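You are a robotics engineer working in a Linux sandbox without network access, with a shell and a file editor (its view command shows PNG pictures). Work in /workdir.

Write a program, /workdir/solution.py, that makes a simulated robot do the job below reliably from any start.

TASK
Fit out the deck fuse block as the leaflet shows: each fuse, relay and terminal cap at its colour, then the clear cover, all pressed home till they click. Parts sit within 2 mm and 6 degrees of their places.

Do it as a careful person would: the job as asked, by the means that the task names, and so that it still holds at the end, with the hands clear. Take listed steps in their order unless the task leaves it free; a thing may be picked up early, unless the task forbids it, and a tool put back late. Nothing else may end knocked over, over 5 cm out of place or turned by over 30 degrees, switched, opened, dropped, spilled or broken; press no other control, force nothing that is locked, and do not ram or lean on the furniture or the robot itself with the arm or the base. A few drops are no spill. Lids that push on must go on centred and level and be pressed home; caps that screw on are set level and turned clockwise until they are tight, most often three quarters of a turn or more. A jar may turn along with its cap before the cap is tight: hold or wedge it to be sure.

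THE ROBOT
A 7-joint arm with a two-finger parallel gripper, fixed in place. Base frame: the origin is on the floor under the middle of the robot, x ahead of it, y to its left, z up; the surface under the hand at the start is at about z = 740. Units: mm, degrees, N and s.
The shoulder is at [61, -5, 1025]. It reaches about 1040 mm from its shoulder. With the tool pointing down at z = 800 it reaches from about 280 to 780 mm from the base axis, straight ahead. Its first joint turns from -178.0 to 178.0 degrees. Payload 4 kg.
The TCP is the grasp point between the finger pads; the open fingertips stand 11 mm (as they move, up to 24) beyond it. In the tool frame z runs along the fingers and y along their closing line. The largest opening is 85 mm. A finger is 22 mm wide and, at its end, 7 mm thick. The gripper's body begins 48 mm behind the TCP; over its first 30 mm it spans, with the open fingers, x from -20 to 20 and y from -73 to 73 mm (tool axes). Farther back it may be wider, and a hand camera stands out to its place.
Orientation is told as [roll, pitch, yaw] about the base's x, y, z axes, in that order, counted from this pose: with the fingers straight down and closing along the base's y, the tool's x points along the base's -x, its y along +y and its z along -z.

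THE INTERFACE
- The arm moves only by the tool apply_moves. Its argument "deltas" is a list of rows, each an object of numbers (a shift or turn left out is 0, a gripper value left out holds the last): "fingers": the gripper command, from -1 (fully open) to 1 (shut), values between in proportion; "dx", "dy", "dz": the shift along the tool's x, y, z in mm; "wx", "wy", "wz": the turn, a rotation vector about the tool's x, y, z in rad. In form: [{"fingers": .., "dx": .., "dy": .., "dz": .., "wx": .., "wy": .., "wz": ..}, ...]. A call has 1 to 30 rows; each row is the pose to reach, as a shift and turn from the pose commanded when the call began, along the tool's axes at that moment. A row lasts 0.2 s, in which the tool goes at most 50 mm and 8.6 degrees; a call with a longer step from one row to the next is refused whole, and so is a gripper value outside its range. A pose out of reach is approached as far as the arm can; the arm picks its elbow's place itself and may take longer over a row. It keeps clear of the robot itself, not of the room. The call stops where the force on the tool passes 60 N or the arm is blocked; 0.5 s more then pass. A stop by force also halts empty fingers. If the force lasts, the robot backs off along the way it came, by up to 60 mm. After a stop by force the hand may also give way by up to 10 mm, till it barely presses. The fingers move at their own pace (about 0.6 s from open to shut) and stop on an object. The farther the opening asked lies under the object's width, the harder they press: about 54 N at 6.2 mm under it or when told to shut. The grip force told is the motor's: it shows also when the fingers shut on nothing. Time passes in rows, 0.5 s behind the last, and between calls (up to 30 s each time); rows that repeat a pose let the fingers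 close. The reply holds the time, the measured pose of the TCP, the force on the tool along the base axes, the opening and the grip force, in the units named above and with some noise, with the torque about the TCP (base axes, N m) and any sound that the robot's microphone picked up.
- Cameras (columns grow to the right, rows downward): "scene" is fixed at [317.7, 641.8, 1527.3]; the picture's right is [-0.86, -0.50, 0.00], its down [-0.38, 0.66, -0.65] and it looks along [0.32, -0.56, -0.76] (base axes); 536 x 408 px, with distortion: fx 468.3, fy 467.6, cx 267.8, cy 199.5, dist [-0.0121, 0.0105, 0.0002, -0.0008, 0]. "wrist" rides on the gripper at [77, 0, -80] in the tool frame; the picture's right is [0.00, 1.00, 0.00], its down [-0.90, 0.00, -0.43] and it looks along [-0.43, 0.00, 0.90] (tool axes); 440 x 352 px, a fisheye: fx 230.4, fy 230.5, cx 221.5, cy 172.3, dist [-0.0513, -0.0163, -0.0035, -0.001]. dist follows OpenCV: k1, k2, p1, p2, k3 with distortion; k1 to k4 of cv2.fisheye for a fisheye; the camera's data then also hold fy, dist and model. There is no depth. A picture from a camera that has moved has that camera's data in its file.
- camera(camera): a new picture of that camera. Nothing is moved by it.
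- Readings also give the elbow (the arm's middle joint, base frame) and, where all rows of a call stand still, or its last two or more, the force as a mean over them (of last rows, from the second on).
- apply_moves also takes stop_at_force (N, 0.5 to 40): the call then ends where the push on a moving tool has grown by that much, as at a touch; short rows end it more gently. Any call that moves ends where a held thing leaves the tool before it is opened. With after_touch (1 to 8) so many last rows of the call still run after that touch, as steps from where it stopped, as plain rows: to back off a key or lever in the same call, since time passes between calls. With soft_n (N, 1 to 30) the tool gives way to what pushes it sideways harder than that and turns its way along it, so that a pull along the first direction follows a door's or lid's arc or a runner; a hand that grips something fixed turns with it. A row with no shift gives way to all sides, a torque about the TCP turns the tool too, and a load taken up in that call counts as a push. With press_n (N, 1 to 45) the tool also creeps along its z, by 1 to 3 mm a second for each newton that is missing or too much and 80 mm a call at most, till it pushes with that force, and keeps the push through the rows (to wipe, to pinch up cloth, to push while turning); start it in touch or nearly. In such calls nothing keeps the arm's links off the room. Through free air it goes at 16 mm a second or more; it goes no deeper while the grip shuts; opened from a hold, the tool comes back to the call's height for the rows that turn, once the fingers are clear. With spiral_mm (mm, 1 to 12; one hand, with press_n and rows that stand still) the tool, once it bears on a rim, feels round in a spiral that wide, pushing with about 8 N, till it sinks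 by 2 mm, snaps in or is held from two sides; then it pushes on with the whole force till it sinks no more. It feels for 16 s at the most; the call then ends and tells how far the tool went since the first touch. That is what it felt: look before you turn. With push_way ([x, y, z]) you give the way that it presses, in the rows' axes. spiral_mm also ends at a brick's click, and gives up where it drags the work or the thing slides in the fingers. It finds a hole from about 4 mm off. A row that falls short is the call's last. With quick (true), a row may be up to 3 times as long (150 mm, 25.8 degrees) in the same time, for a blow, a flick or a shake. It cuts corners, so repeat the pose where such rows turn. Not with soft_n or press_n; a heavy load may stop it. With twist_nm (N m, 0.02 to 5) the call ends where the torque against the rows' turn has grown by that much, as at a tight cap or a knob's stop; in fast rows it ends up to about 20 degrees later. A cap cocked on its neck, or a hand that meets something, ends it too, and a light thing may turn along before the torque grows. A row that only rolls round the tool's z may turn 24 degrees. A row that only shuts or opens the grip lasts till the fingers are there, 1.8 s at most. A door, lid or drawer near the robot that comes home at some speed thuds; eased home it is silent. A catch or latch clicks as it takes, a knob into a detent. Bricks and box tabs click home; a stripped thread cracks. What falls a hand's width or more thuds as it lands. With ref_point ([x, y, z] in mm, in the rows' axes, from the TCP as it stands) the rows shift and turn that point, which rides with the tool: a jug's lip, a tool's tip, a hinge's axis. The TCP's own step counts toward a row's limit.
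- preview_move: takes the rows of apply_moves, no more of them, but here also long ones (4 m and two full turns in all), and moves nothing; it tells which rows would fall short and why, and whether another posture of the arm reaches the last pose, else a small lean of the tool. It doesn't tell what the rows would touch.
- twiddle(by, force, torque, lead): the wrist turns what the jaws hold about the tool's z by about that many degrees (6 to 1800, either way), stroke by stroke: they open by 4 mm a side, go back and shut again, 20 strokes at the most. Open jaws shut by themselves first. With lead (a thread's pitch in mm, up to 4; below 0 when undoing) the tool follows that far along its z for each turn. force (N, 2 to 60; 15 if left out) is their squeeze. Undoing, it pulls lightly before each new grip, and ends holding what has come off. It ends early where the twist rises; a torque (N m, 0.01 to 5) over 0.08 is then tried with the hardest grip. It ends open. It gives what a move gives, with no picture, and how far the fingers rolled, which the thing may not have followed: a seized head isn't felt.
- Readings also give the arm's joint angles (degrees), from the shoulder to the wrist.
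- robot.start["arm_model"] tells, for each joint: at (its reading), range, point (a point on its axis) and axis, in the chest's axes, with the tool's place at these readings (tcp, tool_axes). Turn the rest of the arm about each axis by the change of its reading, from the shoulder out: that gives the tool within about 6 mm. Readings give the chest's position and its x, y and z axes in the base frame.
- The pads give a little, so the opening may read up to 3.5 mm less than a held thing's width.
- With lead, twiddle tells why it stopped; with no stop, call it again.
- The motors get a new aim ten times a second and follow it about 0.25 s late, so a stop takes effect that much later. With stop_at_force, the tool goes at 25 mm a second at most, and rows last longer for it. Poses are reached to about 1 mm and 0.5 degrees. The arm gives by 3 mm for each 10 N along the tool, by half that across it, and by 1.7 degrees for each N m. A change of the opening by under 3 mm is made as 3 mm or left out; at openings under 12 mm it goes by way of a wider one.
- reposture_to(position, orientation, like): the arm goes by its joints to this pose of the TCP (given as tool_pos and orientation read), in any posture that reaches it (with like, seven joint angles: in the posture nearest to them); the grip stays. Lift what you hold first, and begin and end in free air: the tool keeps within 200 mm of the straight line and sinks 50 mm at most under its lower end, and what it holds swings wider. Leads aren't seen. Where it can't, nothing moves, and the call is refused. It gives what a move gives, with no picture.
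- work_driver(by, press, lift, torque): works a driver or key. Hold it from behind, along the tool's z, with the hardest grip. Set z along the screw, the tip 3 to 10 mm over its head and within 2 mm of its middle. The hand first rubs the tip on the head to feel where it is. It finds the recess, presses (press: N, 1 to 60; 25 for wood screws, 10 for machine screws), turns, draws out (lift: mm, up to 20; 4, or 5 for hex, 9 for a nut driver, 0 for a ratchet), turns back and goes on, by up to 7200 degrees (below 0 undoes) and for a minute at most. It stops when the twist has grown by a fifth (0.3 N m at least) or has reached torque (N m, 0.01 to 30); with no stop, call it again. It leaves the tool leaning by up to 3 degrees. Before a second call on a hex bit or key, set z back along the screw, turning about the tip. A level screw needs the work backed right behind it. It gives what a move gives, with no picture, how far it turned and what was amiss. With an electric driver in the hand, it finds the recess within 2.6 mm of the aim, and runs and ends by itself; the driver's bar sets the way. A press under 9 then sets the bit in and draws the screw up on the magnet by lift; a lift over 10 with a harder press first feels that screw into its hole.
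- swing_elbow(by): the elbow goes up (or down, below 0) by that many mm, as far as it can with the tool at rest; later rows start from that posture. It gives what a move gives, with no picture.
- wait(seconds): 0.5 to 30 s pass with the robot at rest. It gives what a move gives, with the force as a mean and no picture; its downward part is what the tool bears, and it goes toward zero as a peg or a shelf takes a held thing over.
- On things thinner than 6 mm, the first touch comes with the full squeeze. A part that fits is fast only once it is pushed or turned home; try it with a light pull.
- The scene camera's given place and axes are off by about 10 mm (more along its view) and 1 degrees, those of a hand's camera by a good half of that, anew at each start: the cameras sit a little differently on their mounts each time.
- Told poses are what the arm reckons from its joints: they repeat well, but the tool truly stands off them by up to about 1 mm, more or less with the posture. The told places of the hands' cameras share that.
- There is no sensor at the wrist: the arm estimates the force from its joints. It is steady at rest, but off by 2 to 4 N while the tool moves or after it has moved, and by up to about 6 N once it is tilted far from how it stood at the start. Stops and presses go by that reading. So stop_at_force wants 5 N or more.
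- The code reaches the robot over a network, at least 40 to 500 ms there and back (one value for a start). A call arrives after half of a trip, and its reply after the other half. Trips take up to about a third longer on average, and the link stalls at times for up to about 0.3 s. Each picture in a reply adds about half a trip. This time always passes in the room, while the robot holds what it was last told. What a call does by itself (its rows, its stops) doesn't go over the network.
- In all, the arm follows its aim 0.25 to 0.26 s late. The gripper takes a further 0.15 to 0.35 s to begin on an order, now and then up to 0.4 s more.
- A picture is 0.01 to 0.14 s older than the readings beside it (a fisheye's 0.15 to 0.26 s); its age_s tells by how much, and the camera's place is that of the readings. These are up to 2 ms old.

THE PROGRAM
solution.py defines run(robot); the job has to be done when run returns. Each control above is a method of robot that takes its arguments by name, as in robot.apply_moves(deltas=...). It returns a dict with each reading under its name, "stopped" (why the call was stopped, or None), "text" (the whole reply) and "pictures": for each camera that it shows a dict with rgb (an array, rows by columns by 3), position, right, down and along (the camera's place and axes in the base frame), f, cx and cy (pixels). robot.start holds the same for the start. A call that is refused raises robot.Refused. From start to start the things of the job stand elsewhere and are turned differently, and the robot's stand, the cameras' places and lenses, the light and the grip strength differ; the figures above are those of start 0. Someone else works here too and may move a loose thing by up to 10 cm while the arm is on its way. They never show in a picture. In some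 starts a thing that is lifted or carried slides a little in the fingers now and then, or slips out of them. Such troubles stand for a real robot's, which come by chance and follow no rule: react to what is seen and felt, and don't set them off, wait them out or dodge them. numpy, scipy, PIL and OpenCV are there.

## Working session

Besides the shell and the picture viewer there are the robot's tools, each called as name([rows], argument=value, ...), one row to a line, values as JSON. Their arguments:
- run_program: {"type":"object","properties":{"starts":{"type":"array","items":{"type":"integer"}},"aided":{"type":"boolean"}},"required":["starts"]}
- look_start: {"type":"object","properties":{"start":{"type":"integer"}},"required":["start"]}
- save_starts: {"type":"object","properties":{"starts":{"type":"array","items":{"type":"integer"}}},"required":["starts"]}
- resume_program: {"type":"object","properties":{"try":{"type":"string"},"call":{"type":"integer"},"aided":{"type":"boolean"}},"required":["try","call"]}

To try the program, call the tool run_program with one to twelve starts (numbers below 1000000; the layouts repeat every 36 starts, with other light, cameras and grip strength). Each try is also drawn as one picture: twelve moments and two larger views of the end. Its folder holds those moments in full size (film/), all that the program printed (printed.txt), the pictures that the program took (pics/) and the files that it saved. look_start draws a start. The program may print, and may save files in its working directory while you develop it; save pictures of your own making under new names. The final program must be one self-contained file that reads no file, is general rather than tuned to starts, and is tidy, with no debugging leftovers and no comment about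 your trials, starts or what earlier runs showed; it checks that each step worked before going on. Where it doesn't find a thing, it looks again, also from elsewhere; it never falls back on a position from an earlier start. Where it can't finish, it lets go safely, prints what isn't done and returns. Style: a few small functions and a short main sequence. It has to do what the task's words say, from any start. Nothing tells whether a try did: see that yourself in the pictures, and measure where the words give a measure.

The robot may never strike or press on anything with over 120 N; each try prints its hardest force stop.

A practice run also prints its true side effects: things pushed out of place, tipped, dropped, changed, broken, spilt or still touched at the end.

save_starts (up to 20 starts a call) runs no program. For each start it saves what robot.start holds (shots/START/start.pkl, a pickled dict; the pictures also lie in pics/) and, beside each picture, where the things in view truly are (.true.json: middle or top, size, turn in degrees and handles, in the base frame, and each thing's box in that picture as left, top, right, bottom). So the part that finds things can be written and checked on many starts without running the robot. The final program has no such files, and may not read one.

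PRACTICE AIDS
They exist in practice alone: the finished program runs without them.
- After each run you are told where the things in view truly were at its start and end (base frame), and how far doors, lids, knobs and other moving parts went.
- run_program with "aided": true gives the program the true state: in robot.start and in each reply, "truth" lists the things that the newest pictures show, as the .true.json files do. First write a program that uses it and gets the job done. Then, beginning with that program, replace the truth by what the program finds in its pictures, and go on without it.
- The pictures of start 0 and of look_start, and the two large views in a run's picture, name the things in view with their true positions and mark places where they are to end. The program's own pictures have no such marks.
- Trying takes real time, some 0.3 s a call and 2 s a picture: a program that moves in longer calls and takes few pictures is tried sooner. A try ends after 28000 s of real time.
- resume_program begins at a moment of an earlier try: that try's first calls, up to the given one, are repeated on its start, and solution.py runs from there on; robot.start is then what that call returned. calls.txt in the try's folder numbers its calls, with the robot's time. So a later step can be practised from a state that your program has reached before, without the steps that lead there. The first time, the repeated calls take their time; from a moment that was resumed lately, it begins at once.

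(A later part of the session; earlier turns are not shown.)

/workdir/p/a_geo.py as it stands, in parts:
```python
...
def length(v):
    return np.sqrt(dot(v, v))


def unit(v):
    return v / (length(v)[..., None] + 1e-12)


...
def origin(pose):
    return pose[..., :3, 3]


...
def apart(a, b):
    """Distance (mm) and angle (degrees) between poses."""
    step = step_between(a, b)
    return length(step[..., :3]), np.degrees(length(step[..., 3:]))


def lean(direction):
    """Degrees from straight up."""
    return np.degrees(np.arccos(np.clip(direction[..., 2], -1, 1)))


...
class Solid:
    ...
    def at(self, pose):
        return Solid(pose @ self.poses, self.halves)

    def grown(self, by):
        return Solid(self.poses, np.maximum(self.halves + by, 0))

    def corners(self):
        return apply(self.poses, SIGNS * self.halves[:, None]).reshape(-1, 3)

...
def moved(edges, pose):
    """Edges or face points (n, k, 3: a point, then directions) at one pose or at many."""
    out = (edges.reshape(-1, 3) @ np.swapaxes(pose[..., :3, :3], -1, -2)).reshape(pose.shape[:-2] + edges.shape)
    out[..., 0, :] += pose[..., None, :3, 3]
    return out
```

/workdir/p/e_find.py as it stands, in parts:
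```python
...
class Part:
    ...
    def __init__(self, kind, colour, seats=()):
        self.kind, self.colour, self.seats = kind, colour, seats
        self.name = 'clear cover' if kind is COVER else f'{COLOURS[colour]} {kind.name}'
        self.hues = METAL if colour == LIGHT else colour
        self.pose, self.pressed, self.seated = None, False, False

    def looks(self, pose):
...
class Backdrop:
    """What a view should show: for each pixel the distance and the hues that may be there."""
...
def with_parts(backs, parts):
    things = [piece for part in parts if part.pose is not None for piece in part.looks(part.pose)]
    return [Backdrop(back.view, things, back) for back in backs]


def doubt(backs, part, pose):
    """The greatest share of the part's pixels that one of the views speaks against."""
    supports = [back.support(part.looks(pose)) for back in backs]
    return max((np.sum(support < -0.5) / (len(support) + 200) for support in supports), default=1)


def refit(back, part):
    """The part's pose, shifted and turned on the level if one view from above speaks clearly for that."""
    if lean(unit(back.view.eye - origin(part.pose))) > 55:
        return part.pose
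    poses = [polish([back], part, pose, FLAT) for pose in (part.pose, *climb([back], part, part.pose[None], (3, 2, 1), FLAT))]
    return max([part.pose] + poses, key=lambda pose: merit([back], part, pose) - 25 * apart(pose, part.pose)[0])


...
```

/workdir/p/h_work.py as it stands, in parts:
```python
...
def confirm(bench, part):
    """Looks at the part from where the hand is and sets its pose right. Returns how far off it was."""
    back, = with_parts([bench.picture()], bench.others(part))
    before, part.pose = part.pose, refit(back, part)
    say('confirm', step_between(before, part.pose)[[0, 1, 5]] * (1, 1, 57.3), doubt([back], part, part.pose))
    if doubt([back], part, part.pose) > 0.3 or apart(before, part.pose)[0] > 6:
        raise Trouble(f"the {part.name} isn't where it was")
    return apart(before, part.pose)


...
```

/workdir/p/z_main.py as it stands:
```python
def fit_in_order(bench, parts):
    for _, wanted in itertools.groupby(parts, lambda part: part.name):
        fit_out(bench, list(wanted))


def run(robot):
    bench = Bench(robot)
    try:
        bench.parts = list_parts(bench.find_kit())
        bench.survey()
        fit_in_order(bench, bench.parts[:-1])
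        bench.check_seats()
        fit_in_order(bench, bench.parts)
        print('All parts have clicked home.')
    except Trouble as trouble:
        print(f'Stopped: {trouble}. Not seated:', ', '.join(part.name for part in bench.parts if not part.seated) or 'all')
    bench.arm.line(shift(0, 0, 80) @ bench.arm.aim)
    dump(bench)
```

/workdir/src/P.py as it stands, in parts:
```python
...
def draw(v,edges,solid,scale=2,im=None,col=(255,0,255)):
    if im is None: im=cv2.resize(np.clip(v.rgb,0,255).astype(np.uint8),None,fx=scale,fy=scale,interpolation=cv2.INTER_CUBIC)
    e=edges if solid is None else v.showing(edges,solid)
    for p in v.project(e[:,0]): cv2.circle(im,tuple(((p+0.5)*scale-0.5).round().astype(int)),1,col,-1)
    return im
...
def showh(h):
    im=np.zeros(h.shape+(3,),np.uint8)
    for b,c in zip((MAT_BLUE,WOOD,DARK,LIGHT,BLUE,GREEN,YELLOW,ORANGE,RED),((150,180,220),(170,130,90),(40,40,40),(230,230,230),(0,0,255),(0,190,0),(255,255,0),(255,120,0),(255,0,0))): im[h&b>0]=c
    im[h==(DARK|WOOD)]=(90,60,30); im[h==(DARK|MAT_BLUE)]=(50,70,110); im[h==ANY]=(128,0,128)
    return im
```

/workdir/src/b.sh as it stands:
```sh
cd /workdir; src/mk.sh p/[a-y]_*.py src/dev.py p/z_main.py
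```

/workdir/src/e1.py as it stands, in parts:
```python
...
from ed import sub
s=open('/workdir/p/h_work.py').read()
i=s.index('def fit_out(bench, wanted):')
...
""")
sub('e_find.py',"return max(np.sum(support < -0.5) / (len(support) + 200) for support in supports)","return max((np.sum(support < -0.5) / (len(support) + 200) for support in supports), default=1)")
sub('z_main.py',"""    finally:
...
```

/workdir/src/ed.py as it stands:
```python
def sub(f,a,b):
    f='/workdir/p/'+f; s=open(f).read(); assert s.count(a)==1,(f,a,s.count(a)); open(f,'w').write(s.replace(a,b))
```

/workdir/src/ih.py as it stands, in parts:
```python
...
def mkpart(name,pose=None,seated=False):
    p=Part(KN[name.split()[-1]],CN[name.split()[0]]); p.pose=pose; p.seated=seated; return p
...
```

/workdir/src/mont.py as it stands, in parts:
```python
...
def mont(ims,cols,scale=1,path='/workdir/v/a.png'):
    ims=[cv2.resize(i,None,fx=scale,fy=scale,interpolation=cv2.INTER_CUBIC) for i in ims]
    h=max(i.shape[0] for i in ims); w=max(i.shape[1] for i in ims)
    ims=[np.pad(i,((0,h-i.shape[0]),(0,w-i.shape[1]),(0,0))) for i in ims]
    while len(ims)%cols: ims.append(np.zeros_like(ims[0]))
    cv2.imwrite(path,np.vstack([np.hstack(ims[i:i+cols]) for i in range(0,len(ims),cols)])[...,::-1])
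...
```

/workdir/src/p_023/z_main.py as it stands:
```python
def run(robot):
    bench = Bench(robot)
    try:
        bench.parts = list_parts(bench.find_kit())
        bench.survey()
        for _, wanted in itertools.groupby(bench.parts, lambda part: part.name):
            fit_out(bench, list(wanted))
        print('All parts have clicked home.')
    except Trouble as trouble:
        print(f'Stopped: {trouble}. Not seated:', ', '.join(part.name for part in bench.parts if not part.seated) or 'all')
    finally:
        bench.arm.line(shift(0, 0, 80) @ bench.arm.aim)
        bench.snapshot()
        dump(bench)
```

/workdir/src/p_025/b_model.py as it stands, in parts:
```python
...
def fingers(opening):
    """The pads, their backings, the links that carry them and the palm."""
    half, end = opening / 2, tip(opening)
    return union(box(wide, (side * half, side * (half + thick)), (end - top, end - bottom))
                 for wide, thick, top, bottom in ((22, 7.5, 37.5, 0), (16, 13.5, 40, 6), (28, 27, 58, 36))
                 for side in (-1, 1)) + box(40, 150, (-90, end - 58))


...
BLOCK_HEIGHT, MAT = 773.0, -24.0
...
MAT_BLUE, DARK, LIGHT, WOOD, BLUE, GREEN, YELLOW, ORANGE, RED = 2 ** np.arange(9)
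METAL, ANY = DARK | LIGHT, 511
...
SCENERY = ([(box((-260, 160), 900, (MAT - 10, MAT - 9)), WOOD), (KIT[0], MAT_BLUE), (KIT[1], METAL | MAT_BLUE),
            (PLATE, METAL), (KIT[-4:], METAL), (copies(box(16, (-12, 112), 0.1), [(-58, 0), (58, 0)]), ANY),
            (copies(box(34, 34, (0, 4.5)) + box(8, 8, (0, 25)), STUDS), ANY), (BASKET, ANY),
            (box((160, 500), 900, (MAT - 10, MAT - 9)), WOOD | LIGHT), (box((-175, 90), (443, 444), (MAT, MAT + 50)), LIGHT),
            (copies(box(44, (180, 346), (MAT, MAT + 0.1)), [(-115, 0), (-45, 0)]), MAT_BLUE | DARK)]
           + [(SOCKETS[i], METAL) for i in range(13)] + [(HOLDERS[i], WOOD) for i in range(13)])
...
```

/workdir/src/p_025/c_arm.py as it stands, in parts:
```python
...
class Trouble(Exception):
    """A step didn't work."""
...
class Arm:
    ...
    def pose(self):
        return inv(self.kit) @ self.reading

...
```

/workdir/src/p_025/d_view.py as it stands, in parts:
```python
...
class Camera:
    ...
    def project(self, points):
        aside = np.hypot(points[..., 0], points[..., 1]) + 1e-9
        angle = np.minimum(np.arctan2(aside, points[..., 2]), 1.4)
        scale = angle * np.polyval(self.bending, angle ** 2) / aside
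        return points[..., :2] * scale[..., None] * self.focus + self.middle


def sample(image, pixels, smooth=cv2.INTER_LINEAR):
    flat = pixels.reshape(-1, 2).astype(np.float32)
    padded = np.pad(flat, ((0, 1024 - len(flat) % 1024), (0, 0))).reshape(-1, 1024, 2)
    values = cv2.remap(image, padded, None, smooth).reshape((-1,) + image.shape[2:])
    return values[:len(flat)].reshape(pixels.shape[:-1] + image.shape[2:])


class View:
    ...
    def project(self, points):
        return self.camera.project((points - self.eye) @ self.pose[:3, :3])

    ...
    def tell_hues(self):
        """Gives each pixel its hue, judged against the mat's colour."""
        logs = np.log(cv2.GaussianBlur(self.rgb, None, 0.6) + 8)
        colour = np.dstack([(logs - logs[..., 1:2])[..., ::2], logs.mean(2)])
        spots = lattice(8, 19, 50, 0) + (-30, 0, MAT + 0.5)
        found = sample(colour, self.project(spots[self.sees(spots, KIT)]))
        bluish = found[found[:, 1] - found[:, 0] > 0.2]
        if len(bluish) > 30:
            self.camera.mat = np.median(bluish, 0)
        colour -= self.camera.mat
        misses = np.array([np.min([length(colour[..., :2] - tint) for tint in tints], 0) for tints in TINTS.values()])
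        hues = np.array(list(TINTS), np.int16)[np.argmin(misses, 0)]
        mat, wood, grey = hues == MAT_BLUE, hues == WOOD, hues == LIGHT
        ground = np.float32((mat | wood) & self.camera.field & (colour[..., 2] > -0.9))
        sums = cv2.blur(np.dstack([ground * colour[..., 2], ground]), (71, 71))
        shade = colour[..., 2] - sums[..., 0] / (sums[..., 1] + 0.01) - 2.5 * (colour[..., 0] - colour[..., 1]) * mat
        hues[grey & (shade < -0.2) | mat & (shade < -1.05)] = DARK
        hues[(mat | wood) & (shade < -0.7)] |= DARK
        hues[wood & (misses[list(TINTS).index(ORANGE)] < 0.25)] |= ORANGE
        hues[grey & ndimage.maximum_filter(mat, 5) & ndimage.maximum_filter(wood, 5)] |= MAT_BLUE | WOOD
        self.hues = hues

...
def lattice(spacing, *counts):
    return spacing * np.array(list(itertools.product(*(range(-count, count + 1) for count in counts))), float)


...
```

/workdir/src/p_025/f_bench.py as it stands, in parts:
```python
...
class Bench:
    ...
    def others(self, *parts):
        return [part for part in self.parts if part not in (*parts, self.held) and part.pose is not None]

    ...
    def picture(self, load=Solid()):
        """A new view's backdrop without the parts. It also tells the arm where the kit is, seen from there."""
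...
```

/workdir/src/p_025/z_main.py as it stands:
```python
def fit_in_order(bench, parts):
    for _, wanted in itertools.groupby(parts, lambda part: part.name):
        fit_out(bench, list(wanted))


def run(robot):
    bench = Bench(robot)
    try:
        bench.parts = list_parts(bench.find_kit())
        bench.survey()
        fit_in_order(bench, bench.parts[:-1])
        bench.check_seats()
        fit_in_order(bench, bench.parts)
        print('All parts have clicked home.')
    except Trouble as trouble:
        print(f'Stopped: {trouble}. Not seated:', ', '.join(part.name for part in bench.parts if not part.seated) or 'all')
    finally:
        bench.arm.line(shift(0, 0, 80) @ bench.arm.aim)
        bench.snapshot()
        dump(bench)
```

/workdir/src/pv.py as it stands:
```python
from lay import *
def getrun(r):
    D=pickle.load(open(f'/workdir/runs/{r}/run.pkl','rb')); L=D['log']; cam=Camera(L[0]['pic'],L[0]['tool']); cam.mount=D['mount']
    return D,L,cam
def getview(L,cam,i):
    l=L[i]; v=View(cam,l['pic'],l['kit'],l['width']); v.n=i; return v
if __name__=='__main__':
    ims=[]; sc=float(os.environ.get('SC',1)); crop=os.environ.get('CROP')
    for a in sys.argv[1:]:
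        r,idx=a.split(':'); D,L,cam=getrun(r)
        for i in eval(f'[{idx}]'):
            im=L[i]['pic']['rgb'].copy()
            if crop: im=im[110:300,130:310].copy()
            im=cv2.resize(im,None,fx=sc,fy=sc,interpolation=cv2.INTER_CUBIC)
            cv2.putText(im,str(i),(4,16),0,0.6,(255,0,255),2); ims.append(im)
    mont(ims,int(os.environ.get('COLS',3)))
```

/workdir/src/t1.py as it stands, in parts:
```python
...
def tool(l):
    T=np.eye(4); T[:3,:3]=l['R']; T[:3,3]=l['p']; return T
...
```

```bash
cd /workdir; export OMP_NUM_THREADS=1; cat src/lay.py | head -30; cat > src/t50.py <<'EOF'
from pv import *
import sys
ims=[]
for a in sys.argv[1:]:
    r,idx=a.split(':'); D,L,cam=getrun(r); getview(L,cam,2).tell_hues()
    for i in eval(f'[{idx}]'):
        v=getview(L,cam,i); v.tell_hues()
        parts=[mkpart(*q) for q in L[i]['parts']]
        c=v.tool[:3,3]+55*v.tool[:3,2]
        p=min([p for p in parts if p.pose is not None],key=lambda p:length(origin(p.pose)-c))
        b,=with_parts([Backdrop(v,SCENERY+[(v.fingers.grown(2),ANY)])],[o for o in parts if o is not p])
        print(r,i,p.name,doubt([b],p,p.pose))
        S=5; cc=v.project(origin(p.pose)[None])[0]; x,y=(cc-40).astype(int)
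        im=draw(v,moved(p.kind.edges,p.pose),p.kind.body.grown(-.3).at(p.pose),scale=S)
        h=cv2.resize(showh(v.hues),None,fx=S,fy=S,interpolation=cv2.INTER_NEAREST)
        h=draw(v,moved(p.kind.edges,p.pose),p.kind.body.grown(-.3).at(p.pose),scale=S,im=h)
        ims+=[im[y*S:(y+80)*S,x*S:(x+80)*S],h[y*S:(y+80)*S,x*S:(x+80)*S]]
mont(ims,4)
EOF
cd src; python t50.py 026_start76:34,39,44,49; grep -h "^confirm" ../runs/02[3456]_*/dev.txt | awk '{print $NF}' | sort -n | awk '{a[NR]=$1} END{print NR,a[int(NR*.5)],a[int(NR*.9)],a[int(NR*.95)],a[int(NR*.97)]}'; for d in ../runs/02[3456]_*; do awk -v d=$d '/^==/{l=$0} /^confirm/{if($NF>0.14 && d!~/74/)print substr(d,9),l,$NF}' $d/dev.txt; done | cut -c1-150
```

```text
from cal import *
CN={v:k for k,v in COLOURS.items()}
class FakeRobot: pass
LAB=dict(zip(FUSE_SOCKETS,(BLUE,YELLOW,ORANGE,GREEN,RED,GREEN,RED,YELLOW,BLUE,ORANGE)))
def seats(p):
    if p.kind is FUSE: return shift(np.array([(x,y,24.1) for (x,y),c in LAB.items() if c==p.colour]))
    if p.kind is RELAY: return shift(np.array([(x,y,25.8) for x,y in RELAY_SOCKETS if (x==0)==(p.colour==LIGHT)]))
    if p.kind is CAP: return shift(np.array([(32 if p.colour==RED else -32,-106,18.5)]))
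    return shift(np.array([(0,50,52.3)]))
def layout(k):
    rb=FakeRobot(); rb.start=pickle.load(open(f'/workdir/shots/{k}/start.pkl','rb')); b=Bench(rb)
    f=sorted(glob.glob(f'/workdir/runs/015_start{k}/run.pkl'))
    if f: D=pickle.load(open(f[-1],'rb')); P=[x[:2] for x in D['parts']]
    else:
        f=glob.glob(f'/workdir/runs/01[12]_start{k}/poses.pkl')
        if not f: return None
        P=pickle.load(open(f[0],'rb'))
    b.arm.kit=shift(*ORG[k],773)
    for n,q in P:
        p=Part(KINDS[n.split()[1]],CN.get(n.split()[0],DARK)); p.pose=q; p.seats=seats(p); b.parts.append(p)
    if k==11:
        b.parts[2].pose=shift(88,200,-10)@turn(X,90); b.parts[14].pose=shift(10,-260,28.3)
    order={FUSE:0,RELAY:1,CAP:2,COVER:3}
    b.parts.sort(key=lambda p:(order[p.kind],list(COLOURS).index(p.colour)*(-1 if p.kind is CAP else 1)))
    return b
779 0.02 0.04 0.07 0.11
026_start76 == blue fuse [-141.   51.  -19.] st 1 cost 13 w 29.2 4.5 sl 45 45 [-45. 191.   0.] t 184 pic 34 0.33
026_start76 == blue fuse [-140.   50.  -19.] st 1 cost 13 w 29.2 4.5 sl 45 45 [-45. 191.   0.] t 206 pic 39 0.35
026_start76 == blue fuse [-141.   51.  -19.] st 1 cost 13 w 29.2 4.5 sl 45 45 [-45. 191.   0.] t 228 pic 44 0.29
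026_start76 == blue fuse [-140.   49.  -19.] st 1 cost 19 w 29.2 4.5 sl 45 45 [-45. 191.   0.] t 259 pic 49 0.25
026_start82 == blue fuse [-145.  112.  -19.] st 1 cost 13 w 29.2 4.5 sl 45 45 [-45. 191.   0.] t 101 pic 27 0.3Traceback (most recent call last):
  File "/workdir/src/t50.py", line 8, in <module>
    parts=[mkpart(*q) for q in L[i]['parts']]
           ^^^^^^
NameError: name 'mkpart' is not defined. Did you mean: 'apart'?
```

View /workdir/v/a.png

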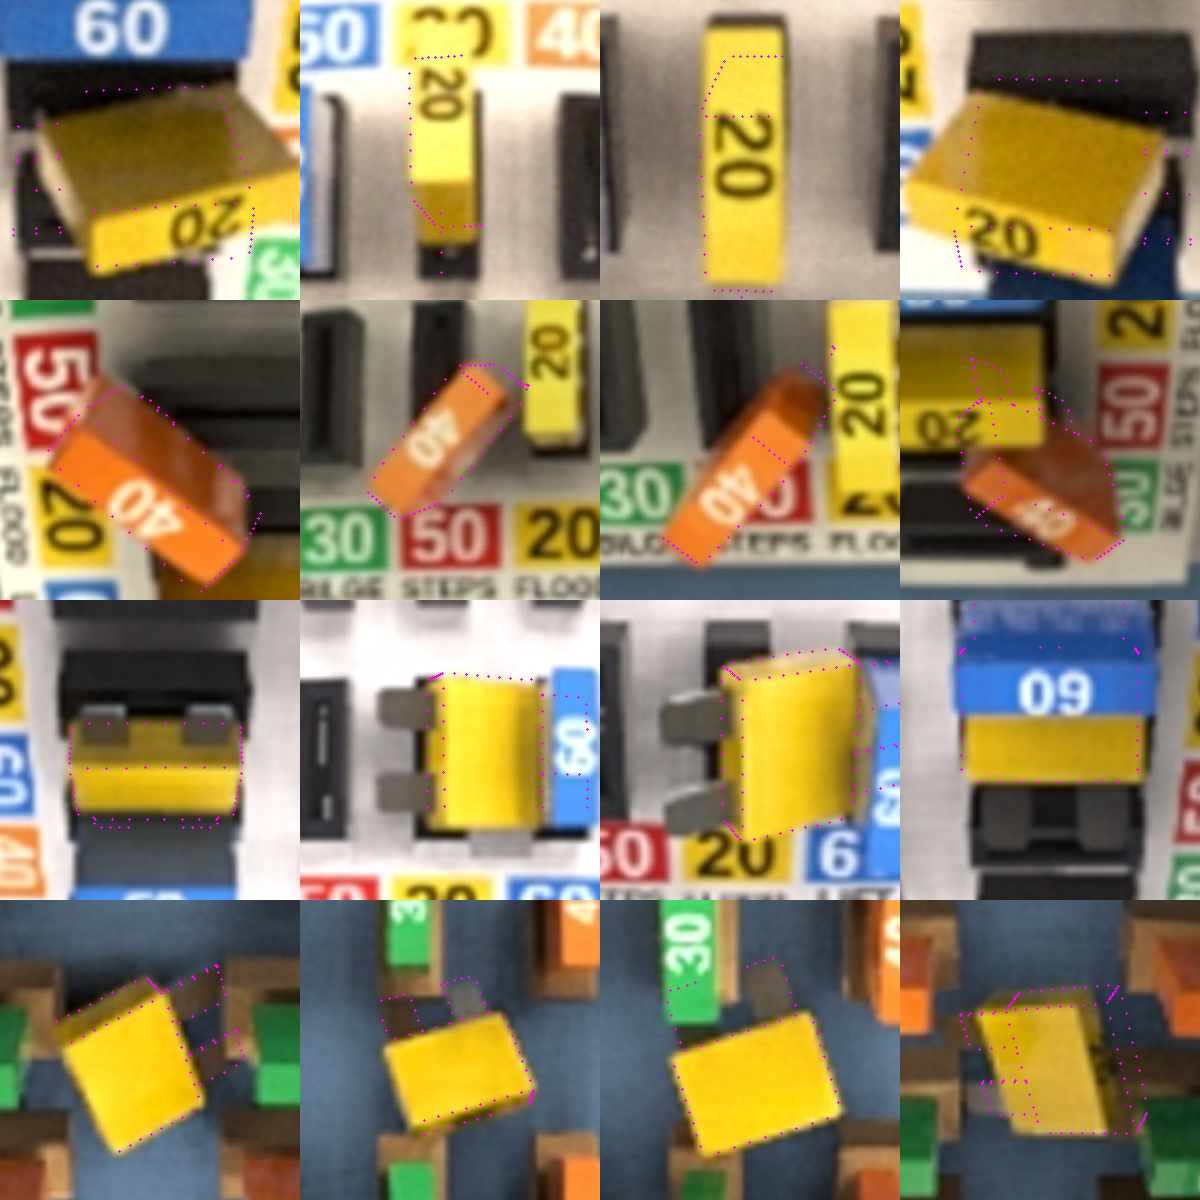

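```bash
cd /workdir/src; export OMP_NUM_THREADS=1; grep -n "def mkpart" -A4 *.py; sed -i 's/^from pv import \*/from pv import *\nfrom ih import mkpart/' t50.py; python t50.py 026_start76:34,39,44,49
```

```text
ih.py:4:def mkpart(name,pose=None,seated=False):
ih.py-5-    p=Part(KN[name.split()[-1]],CN[name.split()[0]]); p.pose=pose; p.seated=seated; return p
ih.py-6-def mid(kind): c=kind.solid.corners(); return (c.max(0)+c.min(0))/2
ih.py-7-def samples(runs):
ih.py-8-    for r in runs:
026_start76 34 blue fuse 0.3581920903954802
026_start76 39 blue fuse 0.3734533183352081
026_start76 44 blue fuse 0.3161592505854801
026_start76 49 blue fuse 0.2759022118742724
```

View /workdir/v/a.png

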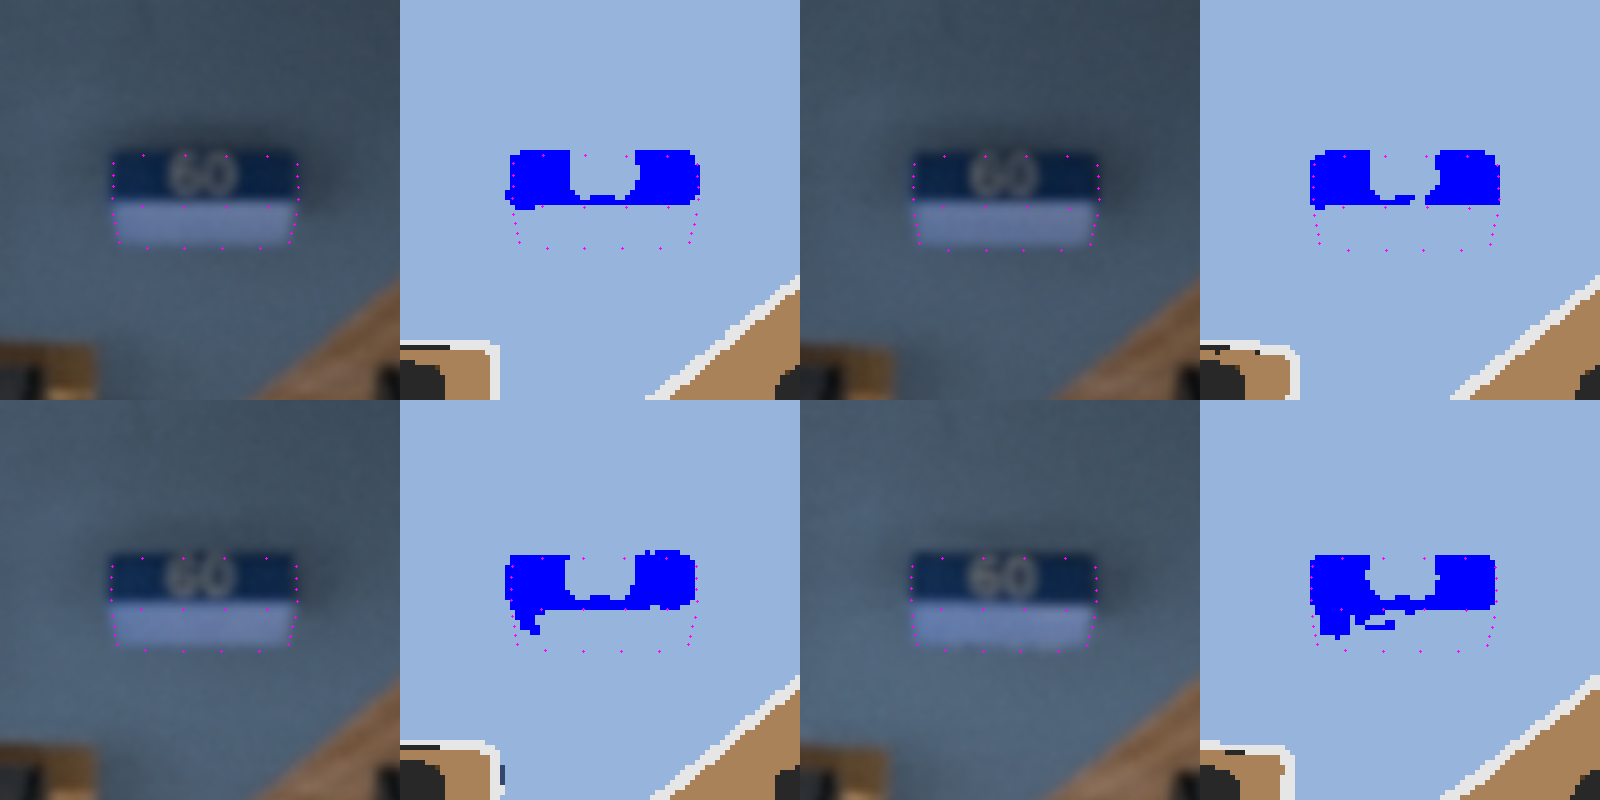

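```bash
cd /workdir/src; export OMP_NUM_THREADS=1; cat > t51.py <<'EOF'
from pv import *
from ih import mkpart
for d in sorted(glob.glob('/workdir/runs/02[3456]_*/run.pkl')):
    r=d.split('/')[-2]; D,L,cam=getrun(r); getview(L,cam,2).tell_hues()
    for i,l in enumerate(L):
        if i<27 or not 30<l['width']<45: continue
        v=getview(L,cam,i)
        if lean(-v.tool[:3,2])<30: continue
        parts=[mkpart(*q) for q in L[i]['parts']]
        c=v.tool[:3,3]+55*v.tool[:3,2]
        p=min([p for p in parts if p.pose is not None],key=lambda p:length(origin(p.pose)-c))
        if length(origin(p.pose)-c)>20 or p.colour not in (BLUE,DARK): continue
        v.tell_hues()
        b,=with_parts([Backdrop(v,SCENERY+[(v.fingers.grown(2),ANY)])],[o for o in parts if o is not p])
        logs=np.log(cv2.GaussianBlur(v.rgb,None,0.6)+8); col=np.dstack([(logs-logs[...,1:2])[...,::2],logs.mean(2)])-cam.mat
        top=origin(p.pose)+Z*(p.kind.body.at(p.pose).corners()[:,2].max()-p.pose[2,3])+lattice(3,2,2,0)
        g=origin(p.pose)*(1,1,0)+MAT*Z+lattice(25,1,1,0)[[0,1,2,3,5,6,7,8]]
        print(r,i,p.name,round(doubt([b],p,p.pose),2),np.median(sample(col,v.project(top)),0),np.median(sample(col,v.project(g)),0),round(lean(unit(v.eye-origin(p.pose)))))
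EOF
python t51.py
```

```text
023_start50 113 black relay 0.03 [ 0.21 -0.21 -0.03] [-0.   -0.   -0.14] 72
025_start68 79 black relay 0.02 [ 0.23 -0.19 -0.53] [ 0.   -0.   -0.32] 27
```

```bash
cd /workdir/src; export OMP_NUM_THREADS=1; python - <<'EOF'
from pv import *
D,L,cam=getrun('026_start76'); print([(i,round(l['width'])) for i,l in enumerate(L)][27:55])
EOF
sed -i 's/if i<27 or not 30<l\[.width.\]<45: continue/if i<27 or not 15<l["width"]<60: continue/; s/if length(origin(p.pose)-c)>20 or/if length(origin(p.pose)-c)>35 or/' t51.py; python t51.py
```

```text
[(27, 18), (28, 9), (29, 39), (30, 85), (31, 85), (32, 85), (33, 85), (34, 38), (35, 85), (36, 85), (37, 85), (38, 85), (39, 38), (40, 85), (41, 85), (42, 85), (43, 85), (44, 38), (45, 85), (46, 85), (47, 85), (48, 85), (49, 38), (50, 29), (51, 18), (52, 9), (53, 39), (54, 29)]
023_start41 32 blue fuse 0.08 [-0.09  0.18  0.18] [-0.01  0.    0.05] 69
023_start45 32 blue fuse 0.02 [-0.35  0.29 -0.17] [-0.01  0.   -0.06] 70
023_start50 35 blue fuse 0.02 [-0.22  0.24 -0.04] [-0.01  0.01 -0.03] 70
023_start50 91 black relay 0.01 [ 0.22 -0.17 -0.69] [ 0.01  0.01 -0.24] 12
023_start50 98 black relay 0.04 [ 0.2  -0.21 -0.03] [-0.01  0.   -0.12] 73
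023_start50 106 black relay 0.03 [ 0.21 -0.19 -0.63] [-0.01  0.01 -0.16] 73
023_start50 113 black relay 0.03 [ 0.21 -0.21 -0.03] [-0.   -0.   -0.14] 72
023_start50 114 black relay 0.03 [ 0.22 -0.2  -0.59] [-0.01  0.01 -0.13] 73
023_start55 29 blue fuse 0.01 [-0.37  0.31 -0.18] [-0.01  0.02 -0.06] 77
023_start55 68 black relay 0.05 [ 0.22 -0.17 -0.53] [-0.01  0.01 -0.09] 73
023_start57 30 blue fuse 0.03 [-0.49  0.28 -0.17] [-0.    0.   -0.04] 11
023_start57 37 blue fuse 0.06 [-0.52  0.29 -0.13] [-0.01  0.01 -0.06] 19
023_start57 42 blue fuse 0.03 [-0.5   0.33 -0.2 ] [ 0.01  0.01 -0.21] 63
023_start57 45 blue fuse 0.05 [-0.54  0.3  -0.14] [-0.01  0.01 -0.07] 19
023_start57 95 black relay 0.04 [ 0.23 -0.19 -0.43] [-0.    0.01 -0.14] 65
023_start71 35 blue fuse 0.02 [-0.32  0.28 -0.12] [-0.01  0.   -0.05] 68
023_start71 88 black relay 0.02 [ 0.22 -0.19 -0.53] [ 0.01 -0.01 -0.14] 62
023_start71 95 black relay 0.06 [ 0.23 -0.19 -0.27] [-0.   0.  -0.1] 71
024_start45 32 blue fuse 0.01 [-0.37  0.29 -0.17] [-0.01  0.   -0.06] 70
024_start45 74 black relay 0.04 [ 0.21 -0.18 -0.81] [-0.01  0.01 -0.13] 73
024_start50 35 blue fuse 0.02 [-0.23  0.24 -0.03] [-0.01  0.   -0.03] 70
024_start50 89 black relay 0.03 [ 0.22 -0.17 -0.69] [ 0.    0.01 -0.18] 13
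024_start50 96 black relay 0.06 [ 0.2  -0.21 -0.14] [-0.    0.   -0.11] 73
025_start58 27 blue fuse 0.02 [-0.42  0.34 -0.32] [ 0.    0.01 -0.14] 12
025_start58 37 blue fuse 0.09 [-0.07  0.18  0.16] [-0.01  0.01 -0.  ] 63
025_start58 90 black relay 0.04 [ 0.22 -0.17 -0.66] [-0.01  0.01 -0.12] 73
025_start58 100 black relay 0.05 [ 0.23 -0.17 -0.71] [-0.01  0.01 -0.12] 73
025_start60 32 blue fuse 0.06 [-0.33  0.29 -0.13] [-0.    0.01 -0.07] 69
025_start60 72 black relay 0.07 [ 0.22 -0.18 -0.06] [-0.01  0.01 -0.03] 73
025_start60 79 black relay 0.06 [ 0.19 -0.15 -0.77] [ 0.    0.01 -0.11] 72
025_start61 29 blue fuse 0.1 [-0.06  0.17  0.14] [-0.01  0.01 -0.03] 62
025_start61 96 black relay 0.04 [ 0.25 -0.22 -0.42] [ 0.03 -0.   -0.1 ] 72
025_start61 103 black relay 0.02 [ 0.22 -0.2  -0.23] [-0.   -0.   -0.12] 72
025_start62 70 black relay 0.02 [ 0.24 -0.17 -0.55] [ 0.   -0.   -0.14] 27
025_start62 80 black relay 0.04 [ 0.23 -0.18 -0.77] [-0.02  0.   -0.12] 73
025_start63 27 blue fuse 0.06 [0.01 0.17 0.23] [-0.01  0.01  0.07] 70
025_start63 34 blue fuse 0.01 [-0.34  0.28 -0.1 ] [-0.01  0.   -0.02] 70
025_start63 83 black relay 0.04 [ 0.24 -0.15 -0.64] [-0.01 -0.    0.07] 12
025_start63 90 black relay 0.03 [ 0.23 -0.17 -0.72] [-0.01  0.01 -0.05] 73
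025_start64 81 black relay 0.02 [ 0.21 -0.18 -0.76] [-0.01  0.   -0.18] 72
025_start64 88 black relay 0.03 [ 0.21 -0.18 -0.73] [-0.02  0.   -0.13] 72
025_start68 30 blue fuse 0.02 [-0.3   0.27 -0.1 ] [-0.01  0.01 -0.06] 70
025_start68 37 blue fuse 0.15 [-0.05  0.13  0.28] [-0.01  0.01  0.05] 70
025_start68 79 black relay 0.02 [ 0.23 -0.19 -0.53] [ 0.   -0.   -0.32] 27
025_start68 83 black relay 0.03 [ 0.27 -0.23 -0.43] [ 0.25 -0.25 -0.24] 70
026_start76 34 blue fuse 0.36 [0.04 0.1  0.37] [-0.    0.    0.04] 70
026_start76 39 blue fuse 0.37 [0.04 0.1  0.37] [-0.    0.    0.04] 70
026_start76 44 blue fuse 0.32 [0.03 0.11 0.35] [-0.    0.01  0.03] 70
026_start76 49 blue fuse 0.28 [0.02 0.12 0.34] [-0.    0.01  0.05] 70
026_start76 86 black relay 0.05 [ 0.21 -0.19 -0.38] [ 0.   -0.   -0.16] 65
026_start76 93 black relay 0.03 [ 0.2  -0.18 -0.11] [-0.    0.   -0.14] 73
026_start79 49 blue fuse 0.04 [-0.43  0.22 -0.17] [-0.02  0.01 -0.03] 68
026_start79 84 black relay 0.05 [ 0.23 -0.16 -0.72] [-0.02  0.01 -0.13] 71
026_start79 91 black relay 0.05 [ 0.21 -0.17 -0.3 ] [-0.01  0.01 -0.09] 71
026_start85 30 blue fuse 0.03 [-0.48  0.32 -0.16] [-0.01  0.01 -0.06] 17
026_start85 40 blue fuse 0.03 [-0.48  0.32 -0.16] [-0.01  0.01 -0.06] 17
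026_start85 80 black relay 0.02 [ 0.23 -0.2  -0.68] [-0.01  0.01 -0.15] 74
026_start85 87 black relay 0.01 [ 0.22 -0.2  -0.09] [ 0.    0.   -0.15] 75
026_start87 35 blue fuse 0.05 [-0.26  0.25 -0.09] [-0.02 -0.   -0.06] 70
026_start87 89 black relay 0.03 [ 0.21 -0.19 -0.04] [-0.01  0.01 -0.09] 73
026_start88 35 blue fuse 0.06 [-0.31  0.28 -0.12] [-0.01  0.01 -0.05] 71
026_start88 83 black relay 0.04 [ 0.23 -0.15 -0.73] [-0.    0.01 -0.02] 12
026_start89 85 black relay 0.02 [ 0.22 -0.18 -0.57] [-0.01  0.01 -0.13] 73
026_start89 97 black relay 0.02 [ 0.23 -0.19 -0.33] [ 0.   -0.   -0.13] 66
```

```bash
cd /workdir/src; export OMP_NUM_THREADS=1; cat > e2.py <<'EOF'
from ed import sub
sub('d_view.py',"""        hues[wood & (misses""","""        hues[mat & (shade > 0.3) & (colour[..., 1] > 0.05)] |= BLUE
        hues[wood & (misses""")
sub('e_find.py',"""        self.pose, self.pressed, self.seated = None, False, False
""","""        self.pose, self.doubted, self.pressed, self.seated = None, None, False, False
""")
sub('h_work.py','''    """Looks at the part from where the hand is and sets its pose right. Returns how far off it was."""
    back, = with_parts([bench.picture()], bench.others(part))
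    before, part.pose = part.pose, refit(back, part)
''','''    """Looks at the part from where the hand is and sets its pose right. Returns how far off it was.

    One view doesn't overrule a pose that a survey has found again since it was doubted."""
    back, = with_parts([bench.picture()], bench.others(part))
    if part.doubted is not None and apart(part.doubted, part.pose)[0] < 2:
        return 0, 0
    before, part.pose = part.pose, refit(back, part)
''')
sub('h_work.py','''        raise Trouble(f"the {part.name} isn't where it was")
''','''        part.doubted = before
        raise Trouble(f"the {part.name} isn't where it was")
''')
EOF
python e2.py; python t50.py 026_start76:34,39,44,49 025_start68:37 025_start63:27; cat t16.py
```

```text
026_start76 34 blue fuse 0.04067796610169491
026_start76 39 blue fuse 0.047244094488188976
026_start76 44 blue fuse 0.026932084309133488
026_start76 49 blue fuse 0.02910360884749709
025_start68 37 blue fuse 0.014285714285714285
025_start63 27 blue fuse 0.01860920666013712
from cal import *
G=(lattice(5,42,88,8)+(-25,0,10)).reshape(85,177,17,3)
for r in ([nm(k) for k in sys.argv[1:]] or RUNS):
    B=backs(r); T=truths(r,None)
    parts=[Part(RELAY,c) for c in (LIGHT,DARK,DARK)]+[Part(FUSE,c) for c in (BLUE,YELLOW,ORANGE,GREEN,RED) for _ in (0,1)]+[Part(CAP,RED),Part(COVER,DARK),Part(CAP,DARK)]
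    t=time.time(); low=[]
    for i,p in enumerate(parts):
        S=likely_spots(B,p,G,3 if p.colour in(DARK,RED) else 1)
        P=[fit(B,p,s) for s in S]; sc=[a for a,_ in P]
        p.pose=P[np.argmax(sc)][1]; low.append(int(max(sc)))
        sup=[b.support(p.looks(p.pose)) for b in B]
        worst=max((e==-1).mean() for e in sup if len(e)>100)
        B=[Backdrop(b.view,p.looks(p.pose),b) for b in B]
        c=origin(p.pose@shift(0,0,{FUSE:-6.25,RELAY:-5.7,CAP:0,COVER:-20.5}[p.kind]))
        tt=min([t for t in T if t['name'].endswith(p.kind.name) and (p.kind is COVER or t['name'].startswith(p.name.split()[0]))],key=lambda t:length(t['c']-c))
        dl=abs(lean(p.pose[:3,2])-tt['tilt'])
        if length(c-tt['c'])>1.6 or dl>4 or worst>0.3: print('  ',i,p.name,origin(p.pose),lean(p.pose[:3,2]).round(1),'err',c-tt['c'],tt['tilt'],np.round(sc),round(worst,2))
    print(r,round(time.time()-t,1),low)
    pickle.dump([(p.name,p.pose) for p in parts],open(f'/workdir/runs/{r}/poses.pkl','wb'))
```

View /workdir/v/a.png

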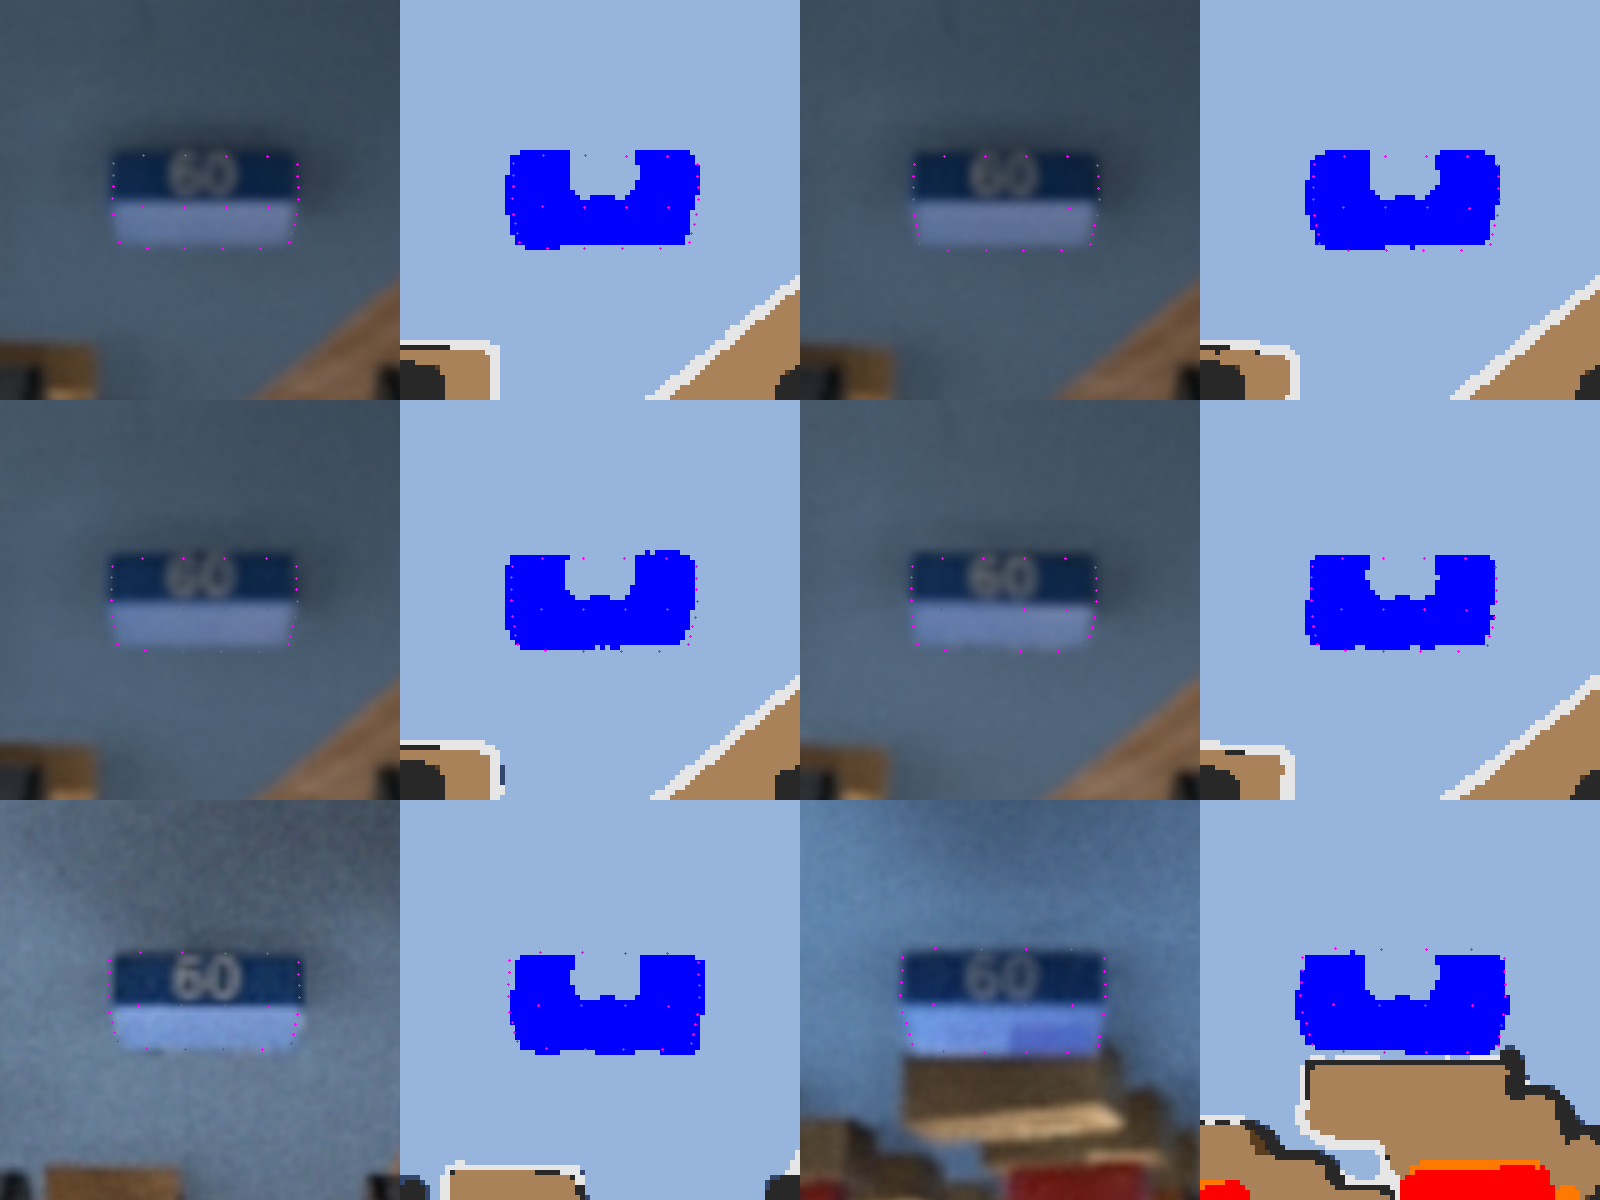

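```bash
cd /workdir/src; export OMP_NUM_THREADS=1; cat > t52.py <<'EOF'
from pv import *
for d in sorted(glob.glob('/workdir/runs/02[3456]_*/run.pkl')):
    r=d.split('/')[-2]; D,L,cam=getrun(r); getview(L,cam,2).tell_hues(); n=[]
    for i in list(range(1,27))+list(range(27,len(L),5)):
        v=getview(L,cam,i); v.tell_hues()
        both=(v.hues&BLUE>0)&(v.hues&MAT_BLUE>0)&cam.field&~ndimage.maximum_filter(v.hues==BLUE,7)
        n.append((int(both.sum()),i))
    print(r,sorted(n)[-3:])
EOF
python t52.py; cd ..; bash src/b.sh
```

```text
023_start41 [(32, 13), (34, 3), (40, 1)]
023_start45 [(26, 27), (32, 62), (33, 77)]
023_start50 [(13, 14), (16, 132), (19, 4)]
023_start55 [(19, 3), (19, 14), (21, 37)]
023_start57 [(25, 27), (25, 47), (28, 21)]
023_start71 [(30, 22), (40, 1), (47, 16)]
024_start45 [(19, 72), (23, 3), (24, 37)]
024_start50 [(7, 67), (9, 16), (20, 4)]
025_start58 [(33, 2), (40, 47), (61, 1)]
025_start60 [(25, 27), (26, 1), (31, 37)]
025_start61 [(26, 3), (26, 52), (32, 1)]
025_start62 [(28, 42), (33, 14), (33, 32)]
025_start63 [(13, 3), (15, 102), (24, 27)]
025_start64 [(23, 16), (24, 27), (30, 22)]
025_start66 [(19, 27), (20, 1), (32, 22)]
025_start68 [(18, 14), (19, 62), (29, 32)]
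026_start76 [(15, 3), (17, 21), (19, 1)]
026_start79 [(19, 12), (28, 9), (29, 62)]
026_start85 [(11, 16), (12, 4), (13, 42)]
026_start87 [(23, 4), (25, 21), (39, 27)]
026_start88 [(23, 1), (25, 42), (31, 13)]
026_start89 [(18, 4), (19, 15), (33, 22)]
```

```bash
cd /workdir; ls -d runs/02[6-9]* | tr '\n' ' '; bash src/b.sh; grep -c doubted solution.py; wc -l solution.py
```

```text
runs/026_start72 runs/026_start74 runs/026_start76 runs/026_start78 runs/026_start79 runs/026_start80 runs/026_start82 runs/026_start83 runs/026_start85 runs/026_start87 runs/026_start88 runs/026_start89 4
1471 solution.py
```

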